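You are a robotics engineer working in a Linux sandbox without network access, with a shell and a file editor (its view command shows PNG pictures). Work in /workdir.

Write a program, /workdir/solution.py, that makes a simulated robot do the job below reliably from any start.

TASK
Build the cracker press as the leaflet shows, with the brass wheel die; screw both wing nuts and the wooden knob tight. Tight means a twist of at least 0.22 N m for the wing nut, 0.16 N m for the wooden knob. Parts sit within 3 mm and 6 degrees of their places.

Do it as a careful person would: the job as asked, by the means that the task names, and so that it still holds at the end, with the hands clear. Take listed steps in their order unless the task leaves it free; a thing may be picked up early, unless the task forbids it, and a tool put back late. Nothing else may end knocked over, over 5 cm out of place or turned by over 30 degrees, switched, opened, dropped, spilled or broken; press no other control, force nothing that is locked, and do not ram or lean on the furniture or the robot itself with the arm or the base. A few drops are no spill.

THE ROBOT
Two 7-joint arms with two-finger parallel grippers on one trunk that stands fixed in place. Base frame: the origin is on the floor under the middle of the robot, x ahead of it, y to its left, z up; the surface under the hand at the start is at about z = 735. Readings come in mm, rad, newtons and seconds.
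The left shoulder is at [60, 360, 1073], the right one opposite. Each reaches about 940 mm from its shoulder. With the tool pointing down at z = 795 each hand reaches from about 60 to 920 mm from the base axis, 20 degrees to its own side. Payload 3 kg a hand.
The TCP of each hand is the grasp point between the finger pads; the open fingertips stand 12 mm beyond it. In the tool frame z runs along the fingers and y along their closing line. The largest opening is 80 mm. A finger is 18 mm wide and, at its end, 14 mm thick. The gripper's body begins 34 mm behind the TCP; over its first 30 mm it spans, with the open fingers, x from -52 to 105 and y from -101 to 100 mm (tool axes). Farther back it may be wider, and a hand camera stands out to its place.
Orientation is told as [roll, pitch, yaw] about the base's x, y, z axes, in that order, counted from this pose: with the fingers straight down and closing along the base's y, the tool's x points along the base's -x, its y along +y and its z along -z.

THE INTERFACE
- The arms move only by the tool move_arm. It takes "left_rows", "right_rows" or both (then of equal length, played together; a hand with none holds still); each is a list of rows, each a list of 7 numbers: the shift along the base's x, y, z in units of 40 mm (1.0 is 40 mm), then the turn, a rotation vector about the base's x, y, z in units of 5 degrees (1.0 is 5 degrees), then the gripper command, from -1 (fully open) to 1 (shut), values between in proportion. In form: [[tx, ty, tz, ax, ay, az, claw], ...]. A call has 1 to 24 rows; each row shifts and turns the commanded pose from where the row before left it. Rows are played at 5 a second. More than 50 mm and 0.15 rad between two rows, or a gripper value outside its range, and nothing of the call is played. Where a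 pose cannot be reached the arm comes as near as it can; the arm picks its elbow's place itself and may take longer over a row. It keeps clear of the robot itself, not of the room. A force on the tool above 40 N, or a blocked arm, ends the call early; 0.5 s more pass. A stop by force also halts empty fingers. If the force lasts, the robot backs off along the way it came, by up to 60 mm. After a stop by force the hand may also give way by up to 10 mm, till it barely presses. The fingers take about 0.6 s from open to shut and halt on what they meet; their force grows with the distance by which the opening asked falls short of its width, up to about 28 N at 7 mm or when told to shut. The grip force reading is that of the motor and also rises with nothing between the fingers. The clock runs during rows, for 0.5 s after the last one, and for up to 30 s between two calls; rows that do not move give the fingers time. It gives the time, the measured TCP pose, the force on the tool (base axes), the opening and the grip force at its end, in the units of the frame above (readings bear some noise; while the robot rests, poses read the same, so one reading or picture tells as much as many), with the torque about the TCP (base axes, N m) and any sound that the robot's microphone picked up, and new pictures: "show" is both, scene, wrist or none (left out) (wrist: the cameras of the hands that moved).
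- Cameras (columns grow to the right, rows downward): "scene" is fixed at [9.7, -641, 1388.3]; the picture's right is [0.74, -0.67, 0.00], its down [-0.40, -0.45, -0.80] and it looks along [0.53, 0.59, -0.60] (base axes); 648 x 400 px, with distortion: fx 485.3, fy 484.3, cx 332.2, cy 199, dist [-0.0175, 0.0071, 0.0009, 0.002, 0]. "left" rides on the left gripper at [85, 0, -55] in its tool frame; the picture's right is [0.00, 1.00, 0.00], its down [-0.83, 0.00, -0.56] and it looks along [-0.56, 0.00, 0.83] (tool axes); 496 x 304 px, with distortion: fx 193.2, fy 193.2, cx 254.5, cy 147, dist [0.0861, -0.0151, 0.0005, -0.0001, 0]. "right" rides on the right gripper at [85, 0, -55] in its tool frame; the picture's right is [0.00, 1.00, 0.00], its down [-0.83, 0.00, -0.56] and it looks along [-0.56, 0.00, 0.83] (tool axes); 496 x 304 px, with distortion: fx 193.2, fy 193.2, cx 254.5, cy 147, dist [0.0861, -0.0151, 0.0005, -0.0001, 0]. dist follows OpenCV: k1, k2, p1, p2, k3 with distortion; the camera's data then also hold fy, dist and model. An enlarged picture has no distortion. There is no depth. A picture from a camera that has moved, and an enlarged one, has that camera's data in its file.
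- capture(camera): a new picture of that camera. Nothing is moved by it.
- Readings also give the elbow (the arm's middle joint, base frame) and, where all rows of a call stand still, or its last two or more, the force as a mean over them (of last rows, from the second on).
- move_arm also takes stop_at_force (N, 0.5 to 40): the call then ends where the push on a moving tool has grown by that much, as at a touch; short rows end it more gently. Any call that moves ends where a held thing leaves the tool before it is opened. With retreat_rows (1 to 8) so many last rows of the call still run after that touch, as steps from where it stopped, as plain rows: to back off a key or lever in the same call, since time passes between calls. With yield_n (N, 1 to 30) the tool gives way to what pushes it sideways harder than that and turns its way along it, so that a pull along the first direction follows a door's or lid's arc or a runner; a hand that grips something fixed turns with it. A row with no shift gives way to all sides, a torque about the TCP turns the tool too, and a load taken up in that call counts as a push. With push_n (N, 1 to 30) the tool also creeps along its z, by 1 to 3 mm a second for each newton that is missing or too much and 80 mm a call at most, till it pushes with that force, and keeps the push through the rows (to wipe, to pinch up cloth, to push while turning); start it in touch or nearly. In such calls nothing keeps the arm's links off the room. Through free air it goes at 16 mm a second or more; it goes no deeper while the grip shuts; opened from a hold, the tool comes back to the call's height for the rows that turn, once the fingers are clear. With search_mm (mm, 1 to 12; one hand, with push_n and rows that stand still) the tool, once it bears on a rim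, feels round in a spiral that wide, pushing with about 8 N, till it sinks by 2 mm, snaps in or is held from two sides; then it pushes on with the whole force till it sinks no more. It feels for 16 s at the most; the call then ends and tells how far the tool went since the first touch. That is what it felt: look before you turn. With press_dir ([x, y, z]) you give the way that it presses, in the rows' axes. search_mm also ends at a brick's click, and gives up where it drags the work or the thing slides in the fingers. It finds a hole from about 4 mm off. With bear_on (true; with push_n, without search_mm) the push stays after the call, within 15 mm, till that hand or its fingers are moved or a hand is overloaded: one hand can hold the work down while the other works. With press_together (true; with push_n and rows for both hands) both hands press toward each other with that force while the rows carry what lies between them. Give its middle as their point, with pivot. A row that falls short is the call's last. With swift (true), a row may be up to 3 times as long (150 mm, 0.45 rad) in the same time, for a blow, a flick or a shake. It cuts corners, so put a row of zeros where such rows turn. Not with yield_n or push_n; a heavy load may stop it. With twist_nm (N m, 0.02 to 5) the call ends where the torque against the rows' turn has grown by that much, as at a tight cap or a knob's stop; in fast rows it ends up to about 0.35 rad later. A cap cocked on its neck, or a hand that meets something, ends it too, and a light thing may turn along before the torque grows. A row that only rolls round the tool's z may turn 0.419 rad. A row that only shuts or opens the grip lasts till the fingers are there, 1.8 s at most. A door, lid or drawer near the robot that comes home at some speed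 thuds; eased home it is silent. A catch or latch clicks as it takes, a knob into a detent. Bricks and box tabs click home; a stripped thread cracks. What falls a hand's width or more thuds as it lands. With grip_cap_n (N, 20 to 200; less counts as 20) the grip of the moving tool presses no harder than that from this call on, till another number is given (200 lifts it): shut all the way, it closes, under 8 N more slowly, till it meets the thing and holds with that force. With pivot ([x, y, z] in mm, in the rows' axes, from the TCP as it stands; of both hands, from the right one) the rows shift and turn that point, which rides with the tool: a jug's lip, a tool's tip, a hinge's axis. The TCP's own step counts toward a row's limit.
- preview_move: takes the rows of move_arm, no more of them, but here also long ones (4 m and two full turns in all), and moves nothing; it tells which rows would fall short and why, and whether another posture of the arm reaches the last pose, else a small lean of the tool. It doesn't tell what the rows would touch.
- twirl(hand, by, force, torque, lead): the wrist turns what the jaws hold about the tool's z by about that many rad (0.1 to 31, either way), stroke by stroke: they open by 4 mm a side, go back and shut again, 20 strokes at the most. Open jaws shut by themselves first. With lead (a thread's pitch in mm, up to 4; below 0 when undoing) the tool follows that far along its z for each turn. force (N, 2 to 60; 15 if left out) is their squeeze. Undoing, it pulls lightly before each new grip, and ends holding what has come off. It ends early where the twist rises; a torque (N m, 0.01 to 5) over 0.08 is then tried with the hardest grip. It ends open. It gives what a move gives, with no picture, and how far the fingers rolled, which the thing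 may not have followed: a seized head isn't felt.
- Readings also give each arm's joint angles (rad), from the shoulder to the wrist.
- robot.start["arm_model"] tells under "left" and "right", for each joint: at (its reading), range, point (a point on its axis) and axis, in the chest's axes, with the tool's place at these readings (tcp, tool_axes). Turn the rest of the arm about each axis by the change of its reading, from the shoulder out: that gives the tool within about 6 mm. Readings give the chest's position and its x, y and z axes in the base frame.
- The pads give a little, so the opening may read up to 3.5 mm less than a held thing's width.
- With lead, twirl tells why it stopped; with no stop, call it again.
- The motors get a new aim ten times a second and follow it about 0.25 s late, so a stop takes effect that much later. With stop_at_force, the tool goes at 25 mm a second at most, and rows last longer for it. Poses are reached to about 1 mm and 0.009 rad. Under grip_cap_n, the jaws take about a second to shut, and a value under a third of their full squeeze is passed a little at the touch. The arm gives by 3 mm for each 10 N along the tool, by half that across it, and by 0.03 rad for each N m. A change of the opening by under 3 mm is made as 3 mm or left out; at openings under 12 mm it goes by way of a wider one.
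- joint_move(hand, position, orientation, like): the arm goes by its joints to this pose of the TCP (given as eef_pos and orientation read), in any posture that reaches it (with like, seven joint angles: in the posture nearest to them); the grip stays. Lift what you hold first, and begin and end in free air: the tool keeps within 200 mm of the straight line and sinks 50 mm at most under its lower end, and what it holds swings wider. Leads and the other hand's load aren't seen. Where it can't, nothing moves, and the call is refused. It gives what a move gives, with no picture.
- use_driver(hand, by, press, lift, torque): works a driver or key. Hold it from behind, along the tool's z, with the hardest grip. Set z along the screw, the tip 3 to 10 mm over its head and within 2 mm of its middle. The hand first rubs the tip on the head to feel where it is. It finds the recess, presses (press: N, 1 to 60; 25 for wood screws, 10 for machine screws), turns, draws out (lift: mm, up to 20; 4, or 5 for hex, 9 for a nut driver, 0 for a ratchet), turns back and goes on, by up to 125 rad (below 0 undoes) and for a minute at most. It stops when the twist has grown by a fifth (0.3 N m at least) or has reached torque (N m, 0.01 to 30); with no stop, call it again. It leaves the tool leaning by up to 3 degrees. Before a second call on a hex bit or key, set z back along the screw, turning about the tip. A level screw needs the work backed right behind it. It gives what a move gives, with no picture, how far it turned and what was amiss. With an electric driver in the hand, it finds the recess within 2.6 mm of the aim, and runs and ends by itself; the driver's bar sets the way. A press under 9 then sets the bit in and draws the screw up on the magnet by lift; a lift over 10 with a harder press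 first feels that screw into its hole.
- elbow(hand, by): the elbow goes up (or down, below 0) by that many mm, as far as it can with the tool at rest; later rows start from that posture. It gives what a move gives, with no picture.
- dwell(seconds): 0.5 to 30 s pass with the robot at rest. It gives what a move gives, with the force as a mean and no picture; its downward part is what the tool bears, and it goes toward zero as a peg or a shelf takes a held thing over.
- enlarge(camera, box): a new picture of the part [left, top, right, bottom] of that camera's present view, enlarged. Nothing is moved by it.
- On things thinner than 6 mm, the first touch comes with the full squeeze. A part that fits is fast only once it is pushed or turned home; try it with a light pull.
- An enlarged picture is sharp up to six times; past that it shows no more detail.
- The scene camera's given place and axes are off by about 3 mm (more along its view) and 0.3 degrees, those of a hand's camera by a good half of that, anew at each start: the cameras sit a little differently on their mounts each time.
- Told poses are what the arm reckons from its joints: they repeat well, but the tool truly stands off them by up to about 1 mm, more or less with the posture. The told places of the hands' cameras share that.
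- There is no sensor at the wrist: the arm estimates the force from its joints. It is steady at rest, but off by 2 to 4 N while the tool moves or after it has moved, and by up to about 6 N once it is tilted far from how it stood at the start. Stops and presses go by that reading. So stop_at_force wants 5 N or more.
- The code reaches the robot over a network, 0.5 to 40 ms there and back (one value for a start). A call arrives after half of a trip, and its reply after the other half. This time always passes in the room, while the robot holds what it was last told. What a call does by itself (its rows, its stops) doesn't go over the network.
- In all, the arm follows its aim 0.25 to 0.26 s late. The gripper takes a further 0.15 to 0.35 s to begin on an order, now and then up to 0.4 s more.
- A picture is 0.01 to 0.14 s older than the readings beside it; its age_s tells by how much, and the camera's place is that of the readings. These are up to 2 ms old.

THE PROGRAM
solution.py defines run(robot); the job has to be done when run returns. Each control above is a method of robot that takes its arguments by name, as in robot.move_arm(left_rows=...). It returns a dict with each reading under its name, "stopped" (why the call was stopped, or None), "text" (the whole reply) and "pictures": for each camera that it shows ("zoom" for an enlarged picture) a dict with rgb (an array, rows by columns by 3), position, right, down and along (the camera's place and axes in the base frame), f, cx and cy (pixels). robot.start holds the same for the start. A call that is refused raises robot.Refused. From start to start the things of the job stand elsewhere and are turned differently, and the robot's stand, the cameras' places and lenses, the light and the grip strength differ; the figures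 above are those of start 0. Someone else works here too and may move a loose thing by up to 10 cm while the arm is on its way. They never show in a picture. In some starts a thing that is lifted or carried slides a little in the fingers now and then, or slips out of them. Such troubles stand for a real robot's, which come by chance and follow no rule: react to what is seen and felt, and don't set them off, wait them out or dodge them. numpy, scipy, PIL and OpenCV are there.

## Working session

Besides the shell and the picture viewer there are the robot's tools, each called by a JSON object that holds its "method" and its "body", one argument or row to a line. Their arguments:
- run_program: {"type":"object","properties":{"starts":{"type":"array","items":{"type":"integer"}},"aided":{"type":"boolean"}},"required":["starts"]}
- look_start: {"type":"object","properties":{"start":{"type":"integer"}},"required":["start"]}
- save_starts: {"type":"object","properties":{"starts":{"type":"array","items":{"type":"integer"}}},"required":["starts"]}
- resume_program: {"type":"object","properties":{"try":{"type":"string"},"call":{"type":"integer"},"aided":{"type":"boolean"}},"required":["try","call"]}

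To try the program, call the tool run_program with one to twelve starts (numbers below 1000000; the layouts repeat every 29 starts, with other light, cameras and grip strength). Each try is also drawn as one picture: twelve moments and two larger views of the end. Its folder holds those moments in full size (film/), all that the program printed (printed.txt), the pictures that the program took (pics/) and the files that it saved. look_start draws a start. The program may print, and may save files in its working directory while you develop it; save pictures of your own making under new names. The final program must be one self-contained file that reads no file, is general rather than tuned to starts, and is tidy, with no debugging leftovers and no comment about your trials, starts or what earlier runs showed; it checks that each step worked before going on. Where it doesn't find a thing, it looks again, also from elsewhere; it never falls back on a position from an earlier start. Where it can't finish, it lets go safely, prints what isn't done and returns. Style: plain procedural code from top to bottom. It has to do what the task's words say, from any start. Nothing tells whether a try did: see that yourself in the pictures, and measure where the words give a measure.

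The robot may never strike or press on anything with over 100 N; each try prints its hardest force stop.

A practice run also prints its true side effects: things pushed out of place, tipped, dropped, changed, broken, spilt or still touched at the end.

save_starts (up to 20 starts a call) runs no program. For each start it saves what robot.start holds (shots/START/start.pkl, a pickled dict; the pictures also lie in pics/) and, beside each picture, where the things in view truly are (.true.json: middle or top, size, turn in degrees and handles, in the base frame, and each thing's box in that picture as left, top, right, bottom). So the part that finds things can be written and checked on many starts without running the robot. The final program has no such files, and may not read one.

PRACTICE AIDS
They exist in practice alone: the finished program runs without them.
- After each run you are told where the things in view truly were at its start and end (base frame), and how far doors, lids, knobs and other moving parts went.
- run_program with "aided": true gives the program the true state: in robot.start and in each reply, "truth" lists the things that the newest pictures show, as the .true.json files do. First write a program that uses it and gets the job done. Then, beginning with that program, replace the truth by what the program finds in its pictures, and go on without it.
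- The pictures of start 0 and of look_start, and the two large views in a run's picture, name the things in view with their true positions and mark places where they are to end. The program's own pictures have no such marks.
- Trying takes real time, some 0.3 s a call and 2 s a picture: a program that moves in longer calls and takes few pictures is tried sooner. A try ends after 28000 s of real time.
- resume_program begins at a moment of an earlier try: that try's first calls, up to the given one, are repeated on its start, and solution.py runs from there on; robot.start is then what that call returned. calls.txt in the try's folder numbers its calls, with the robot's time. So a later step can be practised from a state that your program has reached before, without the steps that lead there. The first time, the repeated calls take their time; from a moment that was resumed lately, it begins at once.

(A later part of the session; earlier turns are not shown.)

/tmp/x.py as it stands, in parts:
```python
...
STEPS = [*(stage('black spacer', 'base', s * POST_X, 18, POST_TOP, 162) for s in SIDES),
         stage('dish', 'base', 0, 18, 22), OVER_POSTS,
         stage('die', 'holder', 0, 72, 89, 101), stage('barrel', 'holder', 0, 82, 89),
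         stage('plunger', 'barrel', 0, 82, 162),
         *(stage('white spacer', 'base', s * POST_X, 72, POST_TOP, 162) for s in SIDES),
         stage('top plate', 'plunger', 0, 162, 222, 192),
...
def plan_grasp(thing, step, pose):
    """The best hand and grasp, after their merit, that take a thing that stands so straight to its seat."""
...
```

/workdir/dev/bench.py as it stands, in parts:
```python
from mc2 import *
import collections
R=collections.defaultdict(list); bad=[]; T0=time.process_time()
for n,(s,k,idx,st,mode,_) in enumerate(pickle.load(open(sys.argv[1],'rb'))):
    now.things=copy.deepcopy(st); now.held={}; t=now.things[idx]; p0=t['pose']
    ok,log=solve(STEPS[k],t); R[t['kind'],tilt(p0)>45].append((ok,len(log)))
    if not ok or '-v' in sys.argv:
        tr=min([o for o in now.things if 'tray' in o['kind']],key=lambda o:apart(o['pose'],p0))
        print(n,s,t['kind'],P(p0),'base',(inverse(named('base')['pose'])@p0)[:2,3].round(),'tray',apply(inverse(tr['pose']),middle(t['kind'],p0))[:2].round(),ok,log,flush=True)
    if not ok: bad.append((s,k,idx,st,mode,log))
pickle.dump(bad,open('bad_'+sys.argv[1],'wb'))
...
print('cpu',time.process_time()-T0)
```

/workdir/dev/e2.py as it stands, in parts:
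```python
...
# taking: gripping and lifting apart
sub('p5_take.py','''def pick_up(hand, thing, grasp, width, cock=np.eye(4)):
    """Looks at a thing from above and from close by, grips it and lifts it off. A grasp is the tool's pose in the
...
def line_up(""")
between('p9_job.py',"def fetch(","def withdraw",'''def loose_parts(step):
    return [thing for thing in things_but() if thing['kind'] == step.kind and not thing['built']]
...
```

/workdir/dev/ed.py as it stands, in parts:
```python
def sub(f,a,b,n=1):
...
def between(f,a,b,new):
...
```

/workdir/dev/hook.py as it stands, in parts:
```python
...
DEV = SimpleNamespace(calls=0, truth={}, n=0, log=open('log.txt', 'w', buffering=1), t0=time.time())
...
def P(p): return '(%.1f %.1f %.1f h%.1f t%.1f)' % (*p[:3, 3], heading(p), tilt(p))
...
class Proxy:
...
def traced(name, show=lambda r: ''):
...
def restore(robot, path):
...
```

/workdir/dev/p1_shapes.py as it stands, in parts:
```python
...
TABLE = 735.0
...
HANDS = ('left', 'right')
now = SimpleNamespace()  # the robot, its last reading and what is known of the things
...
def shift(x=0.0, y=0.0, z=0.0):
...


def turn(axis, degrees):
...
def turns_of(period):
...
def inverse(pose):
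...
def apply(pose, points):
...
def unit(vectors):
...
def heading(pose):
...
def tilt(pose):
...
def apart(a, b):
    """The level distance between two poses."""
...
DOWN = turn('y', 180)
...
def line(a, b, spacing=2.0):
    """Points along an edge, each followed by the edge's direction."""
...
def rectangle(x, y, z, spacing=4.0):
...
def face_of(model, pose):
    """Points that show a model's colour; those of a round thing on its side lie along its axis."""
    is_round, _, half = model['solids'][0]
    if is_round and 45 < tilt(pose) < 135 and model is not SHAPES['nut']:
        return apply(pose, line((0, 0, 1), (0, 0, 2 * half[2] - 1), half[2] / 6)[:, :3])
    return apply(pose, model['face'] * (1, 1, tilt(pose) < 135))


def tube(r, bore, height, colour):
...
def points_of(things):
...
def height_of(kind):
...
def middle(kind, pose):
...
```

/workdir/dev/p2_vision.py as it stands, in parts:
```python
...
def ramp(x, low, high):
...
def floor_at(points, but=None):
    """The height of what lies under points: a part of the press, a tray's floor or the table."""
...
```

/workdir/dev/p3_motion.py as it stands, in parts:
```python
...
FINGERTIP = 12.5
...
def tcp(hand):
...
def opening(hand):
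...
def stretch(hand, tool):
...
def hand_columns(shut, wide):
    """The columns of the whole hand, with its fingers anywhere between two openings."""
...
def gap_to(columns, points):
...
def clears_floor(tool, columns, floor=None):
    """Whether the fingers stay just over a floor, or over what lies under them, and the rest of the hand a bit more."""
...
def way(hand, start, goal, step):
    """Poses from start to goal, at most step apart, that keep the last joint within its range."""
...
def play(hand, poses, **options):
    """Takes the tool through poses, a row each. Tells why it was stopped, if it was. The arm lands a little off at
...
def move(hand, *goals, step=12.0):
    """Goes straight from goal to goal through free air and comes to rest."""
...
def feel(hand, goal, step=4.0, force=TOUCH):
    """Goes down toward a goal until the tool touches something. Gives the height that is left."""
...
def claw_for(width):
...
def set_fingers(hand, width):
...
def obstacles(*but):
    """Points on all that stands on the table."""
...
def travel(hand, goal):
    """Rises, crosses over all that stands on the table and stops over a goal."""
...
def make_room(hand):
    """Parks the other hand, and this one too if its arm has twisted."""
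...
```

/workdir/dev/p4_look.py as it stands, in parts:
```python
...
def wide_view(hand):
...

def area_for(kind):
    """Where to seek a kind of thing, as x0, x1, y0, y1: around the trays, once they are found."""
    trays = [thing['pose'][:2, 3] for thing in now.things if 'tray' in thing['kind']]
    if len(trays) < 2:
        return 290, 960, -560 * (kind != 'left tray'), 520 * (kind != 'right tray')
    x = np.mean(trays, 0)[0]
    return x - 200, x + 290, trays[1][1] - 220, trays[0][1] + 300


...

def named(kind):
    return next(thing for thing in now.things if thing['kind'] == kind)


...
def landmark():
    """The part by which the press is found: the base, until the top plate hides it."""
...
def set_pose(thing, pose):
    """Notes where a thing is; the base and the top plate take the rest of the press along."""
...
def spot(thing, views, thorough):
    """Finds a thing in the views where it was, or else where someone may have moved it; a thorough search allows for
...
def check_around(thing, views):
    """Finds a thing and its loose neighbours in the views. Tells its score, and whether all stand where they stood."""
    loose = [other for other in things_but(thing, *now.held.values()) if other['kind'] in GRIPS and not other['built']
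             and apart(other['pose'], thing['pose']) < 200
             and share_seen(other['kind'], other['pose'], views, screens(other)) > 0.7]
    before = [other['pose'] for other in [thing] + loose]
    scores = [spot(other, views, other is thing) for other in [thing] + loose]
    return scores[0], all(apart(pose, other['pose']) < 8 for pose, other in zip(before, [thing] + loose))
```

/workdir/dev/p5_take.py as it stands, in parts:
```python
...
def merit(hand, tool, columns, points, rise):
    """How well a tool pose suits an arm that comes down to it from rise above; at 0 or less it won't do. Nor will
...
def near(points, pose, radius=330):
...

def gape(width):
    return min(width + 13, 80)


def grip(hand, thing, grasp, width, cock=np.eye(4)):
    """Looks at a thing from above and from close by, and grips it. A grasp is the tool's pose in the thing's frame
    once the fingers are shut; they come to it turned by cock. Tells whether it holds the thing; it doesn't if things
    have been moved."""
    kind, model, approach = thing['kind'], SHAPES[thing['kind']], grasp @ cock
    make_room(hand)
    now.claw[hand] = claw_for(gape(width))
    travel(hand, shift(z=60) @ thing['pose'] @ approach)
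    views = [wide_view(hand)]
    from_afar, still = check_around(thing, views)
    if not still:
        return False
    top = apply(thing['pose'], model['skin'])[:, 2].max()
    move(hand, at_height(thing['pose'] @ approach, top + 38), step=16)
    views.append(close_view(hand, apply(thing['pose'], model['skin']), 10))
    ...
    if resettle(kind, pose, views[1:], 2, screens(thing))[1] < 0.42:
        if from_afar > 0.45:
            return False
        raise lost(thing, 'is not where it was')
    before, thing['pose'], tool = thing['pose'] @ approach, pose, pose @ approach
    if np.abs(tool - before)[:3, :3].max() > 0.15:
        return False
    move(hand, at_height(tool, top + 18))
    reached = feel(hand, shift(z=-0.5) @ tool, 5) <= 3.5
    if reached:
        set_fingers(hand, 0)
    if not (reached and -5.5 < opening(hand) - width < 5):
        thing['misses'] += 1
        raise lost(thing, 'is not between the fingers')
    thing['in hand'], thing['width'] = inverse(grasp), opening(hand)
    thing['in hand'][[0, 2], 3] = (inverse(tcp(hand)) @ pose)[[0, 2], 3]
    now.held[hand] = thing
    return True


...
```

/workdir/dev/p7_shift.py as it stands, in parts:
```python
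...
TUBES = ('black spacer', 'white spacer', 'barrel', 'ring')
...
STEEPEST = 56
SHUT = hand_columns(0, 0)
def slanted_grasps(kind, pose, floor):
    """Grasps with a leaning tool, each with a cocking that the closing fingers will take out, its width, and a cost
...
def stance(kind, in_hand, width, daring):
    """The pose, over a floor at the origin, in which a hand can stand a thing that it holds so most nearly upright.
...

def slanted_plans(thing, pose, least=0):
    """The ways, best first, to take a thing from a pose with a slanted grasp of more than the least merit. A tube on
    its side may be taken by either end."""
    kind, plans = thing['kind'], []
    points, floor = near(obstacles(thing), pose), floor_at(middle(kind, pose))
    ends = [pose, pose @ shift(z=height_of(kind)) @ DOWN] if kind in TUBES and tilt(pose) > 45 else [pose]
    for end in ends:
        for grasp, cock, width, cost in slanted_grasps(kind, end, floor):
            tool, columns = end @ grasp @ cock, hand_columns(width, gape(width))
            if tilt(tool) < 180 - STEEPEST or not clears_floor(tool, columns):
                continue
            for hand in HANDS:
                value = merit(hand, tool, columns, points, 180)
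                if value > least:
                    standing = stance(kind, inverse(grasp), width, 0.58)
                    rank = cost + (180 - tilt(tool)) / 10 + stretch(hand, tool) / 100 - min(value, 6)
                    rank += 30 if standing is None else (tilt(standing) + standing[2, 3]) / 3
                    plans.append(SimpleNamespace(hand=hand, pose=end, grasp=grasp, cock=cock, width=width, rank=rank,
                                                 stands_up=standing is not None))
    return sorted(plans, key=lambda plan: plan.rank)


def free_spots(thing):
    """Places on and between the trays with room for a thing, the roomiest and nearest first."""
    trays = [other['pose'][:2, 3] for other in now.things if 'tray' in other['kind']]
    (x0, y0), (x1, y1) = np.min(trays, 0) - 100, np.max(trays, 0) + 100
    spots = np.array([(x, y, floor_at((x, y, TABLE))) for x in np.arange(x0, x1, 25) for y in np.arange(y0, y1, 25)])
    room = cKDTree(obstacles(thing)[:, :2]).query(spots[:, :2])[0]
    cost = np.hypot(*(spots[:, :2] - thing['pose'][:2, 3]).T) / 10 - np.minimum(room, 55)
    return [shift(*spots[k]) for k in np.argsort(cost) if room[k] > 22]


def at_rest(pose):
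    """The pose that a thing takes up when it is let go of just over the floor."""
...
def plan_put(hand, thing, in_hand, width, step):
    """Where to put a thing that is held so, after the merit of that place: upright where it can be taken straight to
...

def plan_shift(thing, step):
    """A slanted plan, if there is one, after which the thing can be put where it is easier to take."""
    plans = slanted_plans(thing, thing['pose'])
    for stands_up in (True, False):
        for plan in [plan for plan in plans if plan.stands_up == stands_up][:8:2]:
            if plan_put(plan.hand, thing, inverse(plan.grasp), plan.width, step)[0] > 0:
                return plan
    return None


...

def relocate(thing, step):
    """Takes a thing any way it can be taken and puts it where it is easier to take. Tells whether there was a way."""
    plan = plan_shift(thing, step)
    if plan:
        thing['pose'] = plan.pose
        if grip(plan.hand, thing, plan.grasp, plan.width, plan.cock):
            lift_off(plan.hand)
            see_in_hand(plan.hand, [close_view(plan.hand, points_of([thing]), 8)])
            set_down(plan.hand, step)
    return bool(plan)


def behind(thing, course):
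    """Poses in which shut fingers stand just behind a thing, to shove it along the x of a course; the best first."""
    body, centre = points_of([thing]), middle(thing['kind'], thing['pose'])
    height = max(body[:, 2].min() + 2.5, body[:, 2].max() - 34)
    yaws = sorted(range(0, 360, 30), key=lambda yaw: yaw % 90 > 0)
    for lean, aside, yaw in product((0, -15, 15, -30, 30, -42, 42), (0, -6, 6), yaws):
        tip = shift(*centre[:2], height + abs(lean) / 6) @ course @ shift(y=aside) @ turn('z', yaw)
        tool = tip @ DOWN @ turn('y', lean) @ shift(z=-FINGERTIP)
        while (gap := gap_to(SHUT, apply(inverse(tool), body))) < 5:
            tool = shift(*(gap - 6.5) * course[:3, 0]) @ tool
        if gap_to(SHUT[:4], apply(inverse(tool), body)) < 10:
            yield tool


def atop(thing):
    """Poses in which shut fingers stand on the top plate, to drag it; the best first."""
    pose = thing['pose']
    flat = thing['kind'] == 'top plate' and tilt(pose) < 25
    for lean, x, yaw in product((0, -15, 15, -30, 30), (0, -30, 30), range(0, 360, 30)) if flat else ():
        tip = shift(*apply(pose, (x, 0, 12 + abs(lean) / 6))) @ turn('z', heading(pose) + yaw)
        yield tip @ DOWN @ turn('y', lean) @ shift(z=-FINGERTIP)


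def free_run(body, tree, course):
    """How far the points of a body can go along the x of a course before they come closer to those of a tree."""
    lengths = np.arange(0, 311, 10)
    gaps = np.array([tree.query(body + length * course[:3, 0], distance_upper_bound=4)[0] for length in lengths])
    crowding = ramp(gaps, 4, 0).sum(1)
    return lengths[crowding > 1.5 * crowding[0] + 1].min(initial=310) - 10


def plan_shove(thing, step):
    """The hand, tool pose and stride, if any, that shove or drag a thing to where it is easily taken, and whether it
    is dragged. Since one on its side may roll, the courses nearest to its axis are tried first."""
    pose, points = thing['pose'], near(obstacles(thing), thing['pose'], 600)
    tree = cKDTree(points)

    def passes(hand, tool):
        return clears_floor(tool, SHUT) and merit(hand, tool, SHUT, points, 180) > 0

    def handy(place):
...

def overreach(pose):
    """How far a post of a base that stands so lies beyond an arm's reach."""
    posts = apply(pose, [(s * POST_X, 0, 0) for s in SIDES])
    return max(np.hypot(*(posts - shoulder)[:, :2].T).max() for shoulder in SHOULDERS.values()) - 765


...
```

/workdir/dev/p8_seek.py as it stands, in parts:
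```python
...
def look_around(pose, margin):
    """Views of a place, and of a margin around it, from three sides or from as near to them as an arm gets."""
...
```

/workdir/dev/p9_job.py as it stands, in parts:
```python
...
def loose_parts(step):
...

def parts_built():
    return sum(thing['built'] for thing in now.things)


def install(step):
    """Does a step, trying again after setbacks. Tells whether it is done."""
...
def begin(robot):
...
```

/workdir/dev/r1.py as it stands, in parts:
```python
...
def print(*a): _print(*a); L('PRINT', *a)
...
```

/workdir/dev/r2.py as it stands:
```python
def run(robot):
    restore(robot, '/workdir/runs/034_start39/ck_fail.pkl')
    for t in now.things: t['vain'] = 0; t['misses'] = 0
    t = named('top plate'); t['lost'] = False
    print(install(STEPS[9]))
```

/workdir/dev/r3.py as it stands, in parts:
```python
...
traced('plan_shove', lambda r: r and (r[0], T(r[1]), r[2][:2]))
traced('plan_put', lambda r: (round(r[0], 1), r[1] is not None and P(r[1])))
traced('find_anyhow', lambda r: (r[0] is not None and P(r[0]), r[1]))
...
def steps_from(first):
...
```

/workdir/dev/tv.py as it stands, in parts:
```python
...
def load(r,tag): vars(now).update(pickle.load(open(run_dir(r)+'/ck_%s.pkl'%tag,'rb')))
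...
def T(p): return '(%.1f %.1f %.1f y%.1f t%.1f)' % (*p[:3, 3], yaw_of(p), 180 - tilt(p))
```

View /workdir/dev/m.png

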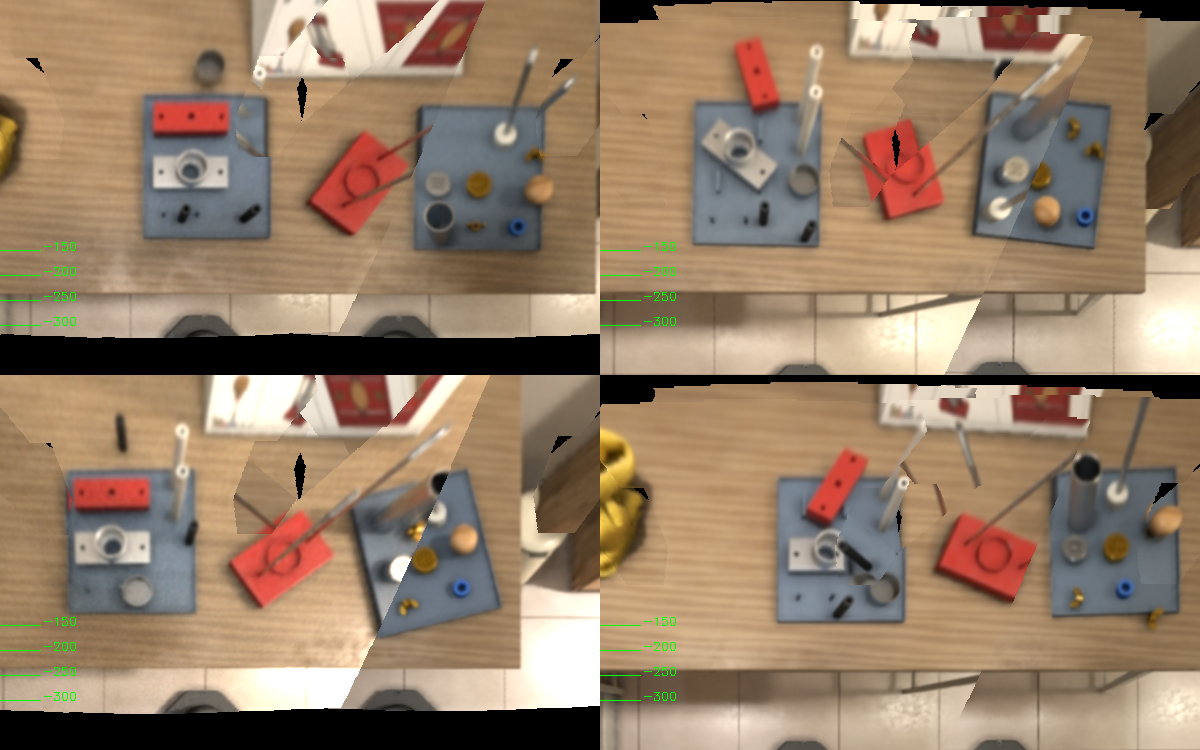

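```bash
cd /workdir/dev && cat > e.py <<'E'
from ed import *
# looking
sub('p4_look.py', """    return scores[0], all(apart(pose, other['pose']) < 8 for pose, other in zip(before, [thing] + loose))
""", """    return scores[0], all(apart(pose, other['pose']) < 8 and abs(tilt(pose) - tilt(other['pose'])) < 20
                          for pose, other in zip(before, [thing] + loose))
""")
sub('p4_look.py', """    trays = [thing['pose'][:2, 3] for thing in now.things if 'tray' in thing['kind']]
    if len(trays) < 2:
""", """    trays = tray_places()
    if len(trays) < 2:
""")
sub('p4_look.py', """def area_for(kind):""", """def tray_places():
    return [thing['pose'][:2, 3] for thing in now.things if 'tray' in thing['kind']]


def area_for(kind):""")
sub('p2_vision.py', "XXX", "XXX", 0) if False else None
sub('p1_shapes.py', """    \"\"\"Points that show a model's colour; those of a round thing on its side lie along its axis.\"\"\"
""", """    \"\"\"Points that show a model's colour; those of a round thing on its side lie along and beside its axis.\"\"\"
""")
sub('p1_shapes.py', """        return apply(pose, line((0, 0, 1), (0, 0, 2 * half[2] - 1), half[2] / 6)[:, :3])
""", """        axis = apply(pose, line((0, 0, 1), (0, 0, 2 * half[2] - 1), half[2] / 4)[:, :3])
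        return np.vstack([axis + s * half[0] * unit(np.cross(pose[:3, 2], (0, 0, 1))) for s in (-0.5, 0, 0.5)])
""")
# taking
sub('p5_take.py', """def gape(width):
    return min(width + 13, 80)


def grip(hand, thing, grasp, width, cock=np.eye(4)):
""", """def gape(width, snug=False):
    return min(width + (7 if snug else 13), 80)


def grip(hand, thing, grasp, width, cock=np.eye(4), snug=False):
""")
sub('p5_take.py', "claw_for(gape(width))", "claw_for(gape(width, snug))")
sub('p5_take.py', """    reached = feel(hand, shift(z=-0.5) @ tool, 5) <= 3.5
    if reached:
        set_fingers(hand, 0)
    if not (reached and -5.5 < opening(hand) - width < 5):
""", """    short = feel(hand, shift(z=-1.1 if tilt(pose) > 45 else -0.5) @ tool, 5)
    if 2 < short < 5.5:
        move(hand, shift(z=-1.5) @ now.aim[hand])  # a touch makes the hand back off a little
    if short < 5.5:
        set_fingers(hand, 0)
    if not (short < 5.5 and -5.5 < opening(hand) - width < 5):
""")
# shifting
between('p7_shift.py', 'def slanted_plans', 'def free_spots', '''def slanted_plans(thing, pose, least=0, snug=False):
    """The ways, best first, to take a thing from a pose with a slanted grasp of more than the least merit. A tube on
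    its side may be taken by either end. Snug fingers open less, and may stay above a tray's rim to take a tube."""
    kind, plans = thing['kind'], []
    points, floor = near(obstacles(thing), pose), floor_at(middle(kind, pose))
    ends = [pose, pose @ shift(z=height_of(kind)) @ DOWN] if kind in TUBES and tilt(pose) > 45 else [pose]
    for end, rise in product(ends, (0, 6) if snug and len(ends) > 1 else (0,)):
        for grasp, cock, width, cost in slanted_grasps(kind, end, floor + rise):
            tool, columns = end @ grasp @ cock, hand_columns(width, gape(width, snug))
            if tilt(tool) < 180 - STEEPEST or not clears_floor(tool, columns):
                continue
            for hand in HANDS:
                value = merit(hand, tool, columns, points, 180)
                if value > least:
                    standing = stance(kind, inverse(grasp), width, 0.58)
                    rank = cost + rise + (180 - tilt(tool)) / 10 + stretch(hand, tool) / 100 - min(value, 6)
                    rank += 30 if standing is None else (tilt(standing) + standing[2, 3]) / 3
                    plans.append(SimpleNamespace(hand=hand, pose=end, grasp=grasp, cock=cock, width=width, rank=rank,
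                                                 stands_up=standing is not None))
    return sorted(plans, key=lambda plan: plan.rank)


''')
sub('p7_shift.py', """    trays = [other['pose'][:2, 3] for other in now.things if 'tray' in other['kind']]
    (x0, y0), (x1, y1) = np.min(trays, 0) - 100, np.max(trays, 0) + 100
""", """    (x0, y0), (x1, y1) = np.min(tray_places(), 0) - 100, np.max(tray_places(), 0) + 100
""")
sub('p7_shift.py', """def plan_shift(thing, step):""", """def plan_shift(thing, step, snug):""")
sub('p7_shift.py', """    plans = slanted_plans(thing, thing['pose'])
    for stands_up""", """    plans = slanted_plans(thing, thing['pose'], 0, snug)
    for stands_up""")
sub('p7_shift.py', """def relocate(thing, step):""", """def relocate(thing, step, snug=False):""")
sub('p7_shift.py', "plan = plan_shift(thing, step)", "plan = plan_shift(thing, step, snug)")
sub('p7_shift.py', "plan.width, plan.cock):", "plan.width, plan.cock, snug):")
between('p7_shift.py', 'def behind', 'def overreach', '''def behind(thing, course):
    """Poses in which shut fingers stand just behind a thing, to shove it along the x of a course; the best first. The
    last ones stay above a tray's rim."""
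    body, centre = points_of([thing]), middle(thing['kind'], thing['pose'])
    low = max(body[:, 2].min() + 2.5, body[:, 2].max() - 34)
    heights = [low] + [TABLE + 13.5] * bool(low < TABLE + 13.5 < body[:, 2].max() - 4)
    yaws = sorted(range(0, 360, 30), key=lambda yaw: yaw % 90 > 0)
    for height, lean, aside, yaw in product(heights, (0, -15, 15, -30, 30, -42, 42), (0, -6, 6), yaws):
        tip = shift(*centre[:2], height + abs(lean) / 6) @ course @ shift(y=aside) @ turn('z', yaw)
        tool = tip @ DOWN @ turn('y', lean) @ shift(z=-FINGERTIP)
        while (gap := gap_to(SHUT, apply(inverse(tool), body))) < 5:
            tool = shift(*(gap - 6.5) * course[:3, 0]) @ tool
        if gap_to(SHUT[:4], apply(inverse(tool), body)) < 10:
            yield tool


def atop(pose, spots):
    """Poses in which shut fingers stand on spots of a thing, to drag it; the best first."""
    for lean, spot_on, yaw in product((0, -15, 15, -30, 30, -42, 42), spots, range(0, 360, 30)):
        tip = shift(*apply(pose, spot_on) + (0, 0, abs(lean) / 6)) @ turn('z', heading(pose) + yaw)
        yield tip @ DOWN @ turn('y', lean) @ shift(z=-FINGERTIP)


def free_run(body, tree, course):
    """How far the points of a body can go along the x of a course before they come closer to those of a tree."""
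    lengths = np.arange(0, 311, 10)
    gaps = np.array([tree.query(body + length * course[:3, 0], distance_upper_bound=4)[0] for length in lengths])
    crowding = ramp(gaps, 4, 0).sum(1)
    return lengths[crowding > 1.5 * crowding[0] + 1].min(initial=310) - 10


def passes(hand, tool, points, stride=np.zeros(3)):
    """Whether a shut hand can come to a pose, and go on by a stride."""
    tools = (shift(*share * stride) @ tool for share in np.linspace(0, 1, 12 if stride.any() else 1))
    return all(clears_floor(tool, SHUT) and merit(hand, tool, SHUT, points, 180) > 0 for tool in tools)


def handy(thing, step, pose):
    """Whether a thing is easily taken from a pose."""
    return plan_grasp(thing, step, pose)[0] > 2 or bool(slanted_plans(thing, pose, 2))


def plan_shove(thing, step):
    """The hand, tool pose and stride, if any, that shove or drag a thing to where it is easily taken, and the force
    that presses on it. Since one on its side may roll, the courses nearest to its axis are tried first."""
    pose, points = thing['pose'], near(obstacles(thing), thing['pose'], 600)
    tree, spots = cKDTree(points), [(x, 0, 12) for x in (0, -30, 30) if thing['kind'] == 'top plate' and tilt(pose) < 25]
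    drags = [(hand, tool, 10) for tool in atop(pose, spots) for hand in HANDS if passes(hand, shift(z=-4) @ tool, points)]
    axis = turn('z', heading(pose) + 90 if tilt(pose) > 45 else heading(named('base')['pose']))
    for course in sorted((axis @ spin for spin in turns_of(15)), key=lambda course: -abs(course[:3, 0] @ axis[:3, 0])):
        run = free_run(points_of([thing]), tree, course)
        strides = [length * course[:3, 0] for length in (35, 50, 70, 95, 135, 185, 245, 300) if length <= run]
        stride = next((stride for stride in strides if handy(thing, step, shift(*stride - 8 * unit(stride)) @ pose)),
                      None)
        if stride is not None:
            for hand, tool, press in chain(drags, ((hand, tool, 0) for tool in behind(thing, course) for hand in HANDS)):
                if passes(hand, tool, points, stride):
                    return hand, tool, stride, press
    return None


def push(thing, hand, tool, stride, press):
    """Moves a thing by a stride with shut fingers, which stand behind it or else press on it with a force."""
    make_room(hand)
    now.claw[hand] = claw_for(0)
    travel(hand, shift(z=60) @ tool)
    if check_around(thing, [wide_view(hand)])[1]:
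        move(hand, shift(z=30) @ tool)
        if feel(hand, tool) < (8 if press else 3):
            options = dict(push_n=press, press_dir=[0, 0, -1]) if press else dict(stop_at_force=15)
            start = now.aim[hand]
            play(hand, [start] * (8 if press else 0) + way(hand, start, shift(*stride) @ start, 4), **options)
            set_pose(thing, shift(*(tcp(hand) - tool)[:2, 3] - 6 * unit(stride[:2])) @ thing['pose'])
            move(hand, (shift(z=10) if press else shift(*-5 * unit(stride))) @ now.aim[hand], step=5)
        move(hand, shift(z=90) @ now.aim[hand])
        check_around(thing, [wide_view(hand)])


def shove(thing, step):
    """Shoves or drags a thing that cannot be gripped into the open. Tells whether there was a way."""
    plan = plan_shove(thing, step)
    if plan:
        push(thing, *plan)
    return bool(plan)


def base_strides(thing):
    """The free ways, best first, on which the base gets well away from a thing, on the table and within reach."""
    base, front = named('base'), np.mean(tray_places(), 0)[0] - 135
    tree, strides = cKDTree(obstacles(*built_parts())), []

    def gain(stride):
        return apart(shift(*stride) @ base['pose'], thing['pose']) - apart(base['pose'], thing['pose'])

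    for course in turns_of(15):
        lengths = range(min(free_run(points_of([base]), tree, course) - 10, 130), 29, -10)
        strides += [stride for stride in (length * course[:3, 0] for length in lengths) if gain(stride) > 25
                    and base['pose'][0, 3] + stride[0] > front and overreach(shift(*stride) @ base['pose']) < 0][:1]
    return sorted(strides, key=gain, reverse=True)


def plan_drag(thing, step):
    """The hand, tool pose and stride, if any, that drag the press away from a thing. The fingers press on the base
    ahead of its middle, so that it trails them."""
    base, plans = named('base'), []
    home, others = base['pose'], near(obstacles(*built_parts()), base['pose'], 600)
    above = points_of(built_parts())
    above, rim = above[above[:, 2] > TABLE + 17], rectangle(74, 44, 18, 25)[:, :3]
    for stride in base_strides(thing) if apart(home, thing['pose']) < 230 else ():
        ahead = unit(rim @ home[:3, :3].T * (1, 1, 0)) @ unit(stride)
        tools = atop(home, rim[[k for k in np.argsort(-ahead) if ahead[k] > 0.75]])
        plan = next(((hand, tool, stride) for tool in tools for hand in HANDS
                     if passes(hand, shift(z=2) @ tool, above) and passes(hand, shift(z=2) @ tool, others, stride)), None)
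        if plan:
            set_pose(base, shift(*stride) @ home)
            enough = handy(thing, step, thing['pose'])
            set_pose(base, home)
            if enough:
                return plan
            plans.append(plan)
    return plans[0] if plans else None


def drag_press(thing, step):
    """Drags the press away from a thing that lies too close to it. Tells whether there was a way."""
    plan = plan_drag(thing, step)
    if plan:
        push(named('base'), *plan, 16)
        spot(landmark(), look_around(named('base')['pose'], 200), False)
    return bool(plan)


def make_way(thing, step):
    """Moves a thing to where it is easier to take, by a shove first if the fingers keep missing it, or else moves the
    press. Tells whether there was a way."""
    missed = thing['misses'] > 1
    thing['misses'] *= not missed
    if missed and shove(thing, step) or relocate(thing, step) or not missed and shove(thing, step):
        return True
    return relocate(thing, step, snug=True) or drag_press(thing, step)


''')
sub('p9_job.py', """def parts_built():
    return sum(thing['built'] for thing in now.things)


""", "")
sub('p9_job.py', "parts_built()", "len(built_parts())", 0)
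sub('p4_look.py', """def named(kind):""", """def built_parts():
    return [thing for thing in now.things if thing['built']]


def named(kind):""")
sub('hook.py', "traced('plan_put'", "traced('plan_drag', lambda r: r and (r[0], T(r[1]), r[2][:2]))\ntraced('plan_put'")
E
python3 e.py && cat > mc2.py <<'E'
from tv import *
import sys,copy
def solve(step,t):
    log=[]
    def shifted(p,tag):
        t['pose']=p.pose
        pose=plan_put(p.hand,t,inverse(p.grasp),p.width,step)[1]; t['pose']=at_rest(pose); log.append(tag+str(round(tilt(pose))))
    for n in range(7):
        if plan_grasp(t,step,t['pose'])[1]: return True,log
        c=time.process_time()
        if p:=plan_shift(t,step,False): shifted(p,'')
        elif p:=plan_shove(t,step):
            t['pose']=shift(*p[2]-6*unit(p[2]))@t['pose']; log.append('shove %s lean%.0f z%.0f %.0fs'%(p[2][:2].round(),180-tilt(p[1]),p[1][2,3],time.process_time()-c))
        elif p:=plan_shift(t,step,True): shifted(p,'snug')
        elif p:=plan_drag(t,step):
            set_pose(named('base'),shift(*p[2])@named('base')['pose']); log.append('DRAG %s lean%.0f %.0fs'%(p[2][:2].round(),180-tilt(p[1]),time.process_time()-c))
        else: return False,log+['none %.0fs'%(time.process_time()-c)]
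    return False,log
E
python3 - <<'E'
import pickle
L=pickle.load(open('/workdir/dev/hard.pkl','rb'))
pickle.dump(L[::2],open('/workdir/dev/hardA.pkl','wb')); pickle.dump(L[1::2],open('/workdir/dev/hardB.pkl','wb'))
E
timeout 570 python3 bench.py hardA.pkl -v > b21.txt 2>&1 & timeout 570 python3 bench.py hardB.pkl -v > b22.txt 2>&1; wait; cat b21.txt b22.txt
```

```text
Traceback (most recent call last):
  File "/workdir/dev/bench.py", line 6, in <module>
    ok,log=solve(STEPS[k],t); R[t['kind'],tilt(p0)>45].append((ok,len(log)))
           ~~~~~^^^^^^^^^^^^
  File "/workdir/dev/mc2.py", line 7, in solve
    p=plan_shift(t,step)
TypeError: plan_shift() missing 1 required positional argument: 'snug'
Traceback (most recent call last):
  File "/workdir/dev/bench.py", line 6, in <module>
    ok,log=solve(STEPS[k],t); R[t['kind'],tilt(p0)>45].append((ok,len(log)))
           ~~~~~^^^^^^^^^^^^
  File "/workdir/dev/mc2.py", line 7, in solve
    p=plan_shift(t,step)
TypeError: plan_shift() missing 1 required positional argument: 'snug'
Traceback (most recent call last):
  File "/workdir/dev/e.py", line 238, in <module>
    sub('hook.py', "traced('plan_put'", "traced('plan_drag', lambda r: r and (r[0], T(r[1]), r[2][:2]))\ntraced('plan_put'")
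    ~~~^^^^^^^^^^^^^^^^^^^^^^^^^^^^^^^^^^^^^^^^^^^^^^^^^^^^^^^^^^^^^^^^^^^^^^^^^^^^^^^^^^^^^^^^^^^^^^^^^^^^^^^^^^^^^^^^^^^^^
  File "/workdir/dev/ed.py", line 2, in sub
    s=open(f).read(); assert s.count(a)>=1,(f,a); assert n==0 or s.count(a)==n,(f,a,s.count(a)); open(f,'w').write(s.replace(a,b))
                             ^^^^^^^^^^^^^
AssertionError: ('hook.py', "traced('plan_put'")
```

```bash
cd /workdir/dev && grep -n "traced(" hook.py r1.py | cut -c1-120; cat build.sh; sed -i "s/^traced('plan_put'/traced('plan_drag', lambda r: r and (r[0], T(r[1]), r[2][:2]))\ntraced('plan_put'/" r1.py; cat > mc2.py <<'E'
from tv import *
import sys,copy
def solve(step,t):
    log=[]
    def shifted(p,tag):
        t['pose']=p.pose
        pose=plan_put(p.hand,t,inverse(p.grasp),p.width,step)[1]; t['pose']=at_rest(pose); log.append(tag+str(round(tilt(pose))))
    for n in range(7):
        if plan_grasp(t,step,t['pose'])[1]: return True,log
        c=time.process_time()
        if p:=plan_shift(t,step,False): shifted(p,'')
        elif p:=plan_shove(t,step):
            t['pose']=shift(*p[2]-6*unit(p[2]))@t['pose']; log.append('shove %s lean%.0f z%.0f %.0fs'%(p[2][:2].round(),180-tilt(p[1]),p[1][2,3],time.process_time()-c))
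        elif p:=plan_shift(t,step,True): shifted(p,'snug')
        elif p:=plan_drag(t,step):
            set_pose(named('base'),shift(*p[2])@named('base')['pose']); log.append('DRAG %s lean%.0f %.0fs'%(p[2][:2].round(),180-tilt(p[1]),time.process_time()-c))
        else: return False,log+['none %.0fs'%(time.process_time()-c)]
    return False,log
E
timeout 570 python3 bench.py hardA.pkl -v > b21.txt 2>&1 & timeout 570 python3 bench.py hardB.pkl -v > b22.txt 2>&1; wait; cat b21.txt b22.txt
```

```text
hook.py:51:def traced(name, show=lambda r: ''):
r1.py:1:traced('plan_shift', lambda r: r and (r.hand, T(r.grasp), r.width, r.stands_up))
r1.py:2:traced('plan_shove', lambda r: r and (r[0], T(r[1]), r[2][:2]))
r1.py:3:traced('plan_put', lambda r: (round(r[0], 1), r[1] is not None and P(r[1])))
r1.py:4:traced('find_anyhow', lambda r: (r[0] is not None and P(r[0]), r[1]))
r1.py:5:traced('look_at_seat', lambda r: (P(r[0]), round(r[1], 2)))
#!/bin/sh
# build.sh [runner]  -> solution.py (with dev hook if a runner is given)
cd /workdir/dev
if [ -n "$1" ]; then cat p[1-9]_*.py hook.py $1 > ../solution.py; else cat p[1-9]_*.py > ../solution.py; fi
python -m pyflakes ../solution.py 2>/dev/null; python -c "import ast;ast.parse(open('/workdir/solution.py').read())"
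0 14 white spacer (843.4 -61.4 743.9 h0.8 t90.0) base [-319.   31.] tray [-80. 274.] False ['DRAG [-126.   34.] lean15 40s', 'none 35s']
1 6 black spacer (721.9 185.9 749.9 h-129.9 t90.0) base [254. -61.] tray [21. 60.] False ['none 9s']
2 3 black spacer (834.9 -1.4 743.9 h-37.1 t90.0) base [303.  -1.] tray [-219.  214.] True ['DRAG [-130.    0.] lean15 35s', 'snug8']
3 18 black spacer (741.1 36.9 743.9 h4.6 t90.0) base [119.   4.] tray [225.  89.] True ['shove [ 12. -33.] lean15 z763 14s', '8']
4 19 nut (721.6 43.8 743.3 h-157.6 t90.0) base [ -34. -205.] tray [-280.   96.] True ['DRAG [-104.  -60.] lean30 19s', '14']
5 7 nut (729.9 -19.7 735.0 h104.4 t0.0) base [ 198. -113.] tray [209.  78.] True ['DRAG [-126.  -34.] lean30 22s']
6 1 nut (612.7 -36.8 735.0 h114.1 t0.0) base [101. -25.] tray [228.  63.] True ['shove [-7. 70.] lean30 z764 8s', '0']
7 18 plunger (765.6 -16.4 756.5 h-58.3 t97.0) base [135. -52.] tray [291.  52.] True ['shove [-24. -44.] lean15 z763 11s', '0']
('black spacer', np.True_) 2/3 moves 1.67
('nut', np.False_) 2/2 moves 1.50
('nut', np.True_) 1/1 moves 2.00
('plunger', np.True_) 1/1 moves 2.00
('white spacer', np.True_) 0/1 moves 2.00
cpu 279.11404499400004
0 9 black spacer (451.1 165.6 743.9 h-68.1 t90.0) base [ 94. -18.] tray [ 160. -128.] True ['shove [-65. -26.] lean15 z763 4s', '8']
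1 2 black spacer (811.3 -7.5 743.9 h4.0 t90.0) base [-221. -164.] tray [209. 102.] True ['DRAG [-85. -85.] lean0 42s', 'shove [-23. -26.] lean42 z765 26s', '8']
2 0 white spacer (569.9 54.2 743.9 h-93.6 t90.0) base [ 77. 105.] tray [136. -24.] True ['shove [-93. -19.] lean15 z763 13s', '0']
3 7 ring (776.8 -93.2 735.0 h-70.1 t0.0) base [ 133. -212.] tray [282. 126.] True ['DRAG [-130.    0.] lean30 69s']
4 16 nut (587.2 5.9 735.0 h-105.3 t0.0) base [-109.  -24.] tray [276. 103.] True ['shove [30. 18.] lean30 z764 5s', '0']
5 10 nut (731.4 41.9 743.3 h134.2 t90.0) base [240. -67.] tray [188. 136.] True ['DRAG [-113.  -65.] lean30 9s', '90', '14']
6 0 plunger (426.2 -26.1 756.5 h105.2 t97.0) base [-86.  85.] tray [203. -51.] True ['shove [-34.  -9.] lean15 z763 3s', '100', '12']
7 26 black spacer (497.8 248.2 752.3 h-156.2 t93.7) base [ 269. -233.] tray [ -81. -115.] True ['snug4']
('black spacer', np.True_) 3/3 moves 2.00
('nut', np.False_) 1/1 moves 2.00
('nut', np.True_) 1/1 moves 3.00
('plunger', np.True_) 1/1 moves 3.00
('ring', np.False_) 1/1 moves 1.00
('white spacer', np.True_) 1/1 moves 2.00
cpu 251.30088761000002
```

```bash
cd /workdir/dev && head -7 r1.py > tr.py; cat r1.py | sed -n 7,12p; tail -n +55 ../runs/042_start26/calls.txt | head -8 | cut -c1-150
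python3 - <<'E'
s=open('/workdir/dev/r1.py').read(); s=s[:s.index('def run(robot)')]
open('/workdir/dev/r2.py','w').write(s+'''def run(robot):
    restore(robot, '/workdir/runs/042_start26/ck_0.pkl')
    print(install(STEPS[1]))
''')
E
./build.sh r2.py
```

```text
_print = print
def print(*a): _print(*a); L('PRINT', *a)
def steps_from(first):
    try:
        if first < 0:
            take_stock(); checkpoint('stock'); bring_base_near(); checkpoint('base')
55 101.8 s enlarge
56 102.9 s move_arm
57 107.4 s move_arm
58 108.5 s move_arm
59 110.1 s move_arm
60 110.1 s enlarge
61 113.0 s move_arm
62 114.7 s move_arm
```

{"method": "resume_program", "body": {
  "try": "042_start26",
  "call": 60,
  "aided": true
}}

```text
start 26: the program ran to its end; ended at 183 s after 39 calls; force stops 0; side effects: none; picture: runs/043_start26/film.png
truly, at the start (base frame, mm): press base middle [568.0, -100.0, 830.0], turned -38.0 degrees; steel drip dish middle [791.0, 186.0, 744.0], turned -1.0 degrees; short black spacer middle [502.0, 239.0, 764.0], turned 137.0 degrees; long white spacer middle [650.0, 105.0, 786.0], turned -90.0 degrees; short black spacer middle [502.0, 118.0, 764.0], turned 14.0 degrees; long white spacer middle [710.0, 105.0, 786.0], turned -90.0 degrees; die holder middle [585.0, 225.0, 761.0], turned -90.0 degrees; red top plate middle [685.0, 225.0, 755.0], turned -90.0 degrees; brass wheel die middle [563.0, -353.0, 752.0], turned -91.0 degrees; press barrel middle [476.0, -282.0, 781.0], turned 3.0 degrees; plunger middle [658.0, -403.0, 811.0], turned 66.0 degrees; blue stop ring middle [484.0, -427.0, 748.0], turned -91.0 degrees; wing nut middle [621.0, -460.0, 749.0], turned -86.0 degrees; wing nut middle [485.0, -347.0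, 751.0], turned -91.0 degrees; wooden knob middle [544.0, -459.0, 761.0], turned -69.0 degrees; steel ribbon die middle [564.0, -275.0, 752.0], turned -91.0 degrees
truly, at the end (base frame, mm): press base middle [568.0, -100.0, 830.0], turned -38.0 degrees; steel drip dish middle [791.0, 186.0, 744.0], turned -1.0 degrees; short black spacer middle [524.0, -66.0, 776.0], turned 54.0 degrees; long white spacer middle [650.0, 105.0, 786.0], turned -90.0 degrees; short black spacer middle [613.0, -134.0, 776.0], turned 1.0 degrees; long white spacer middle [710.0, 105.0, 786.0], turned -90.0 degrees; die holder middle [585.0, 225.0, 761.0], turned -90.0 degrees; red top plate middle [685.0, 225.0, 755.0], turned -90.0 degrees; brass wheel die middle [563.0, -353.0, 752.0], turned -91.0 degrees; press barrel middle [476.0, -282.0, 781.0], turned 3.0 degrees; plunger middle [658.0, -403.0, 811.0], turned 66.0 degrees; blue stop ring middle [484.0, -427.0, 748.0], turned -91.0 degrees; wing nut middle [621.0, -460.0, 749.0], turned -86.0 degrees; wing nut middle [485.0, -347.0, 751.0], turned -91.0 degrees; wooden knob middle [544.0, -459.0, 761.0], turned -69.0 degrees; steel ribbon die middle [564.0, -275.0, 752.0], turned -91.0 degrees
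True
```

```bash
cd /workdir/dev && python3 - <<'E'
s=open('/workdir/dev/r1.py').read(); s=s[:s.index('def run(robot)')]
open('/workdir/dev/r3.py','w').write(s+'''_install = install
START = int(os.getcwd().split('start')[-1].split('_')[0])
WHEN, FORCES = {87: (2, (10, 16, 24)), 88: (10, (10, 16, 24)), 90: (11, (16, 24)), 94: (7, (16, 24))}[START]
def install(step):
    if step is STEPS[WHEN]:
        for force in FORCES:
            base = named('base'); home = base['pose']
            fake = dict(loose_parts(step)[0], pose=shift(110, 0, 0) @ home)
            plan = plan_drag(fake, step)
            if plan:
                try:
                    push(base, *plan, force)
                    score = spot(landmark(), look_around(base['pose'], 200), False)
                except Setback as trouble:
                    score = trouble
                print('DRAG', force, plan[2][:2], P(home), '->', P(base['pose']), score, [(t['centre'], t['yaw']) for t in DEV.truth if t['name'] == 'press base'])
                if apart(home, base['pose']) > 30: break
    return _install(step)
def run(robot):
    begin(Proxy(robot)); steps_from(-1)
''')
E
./build.sh r3.py
```

```text
(no output)
```

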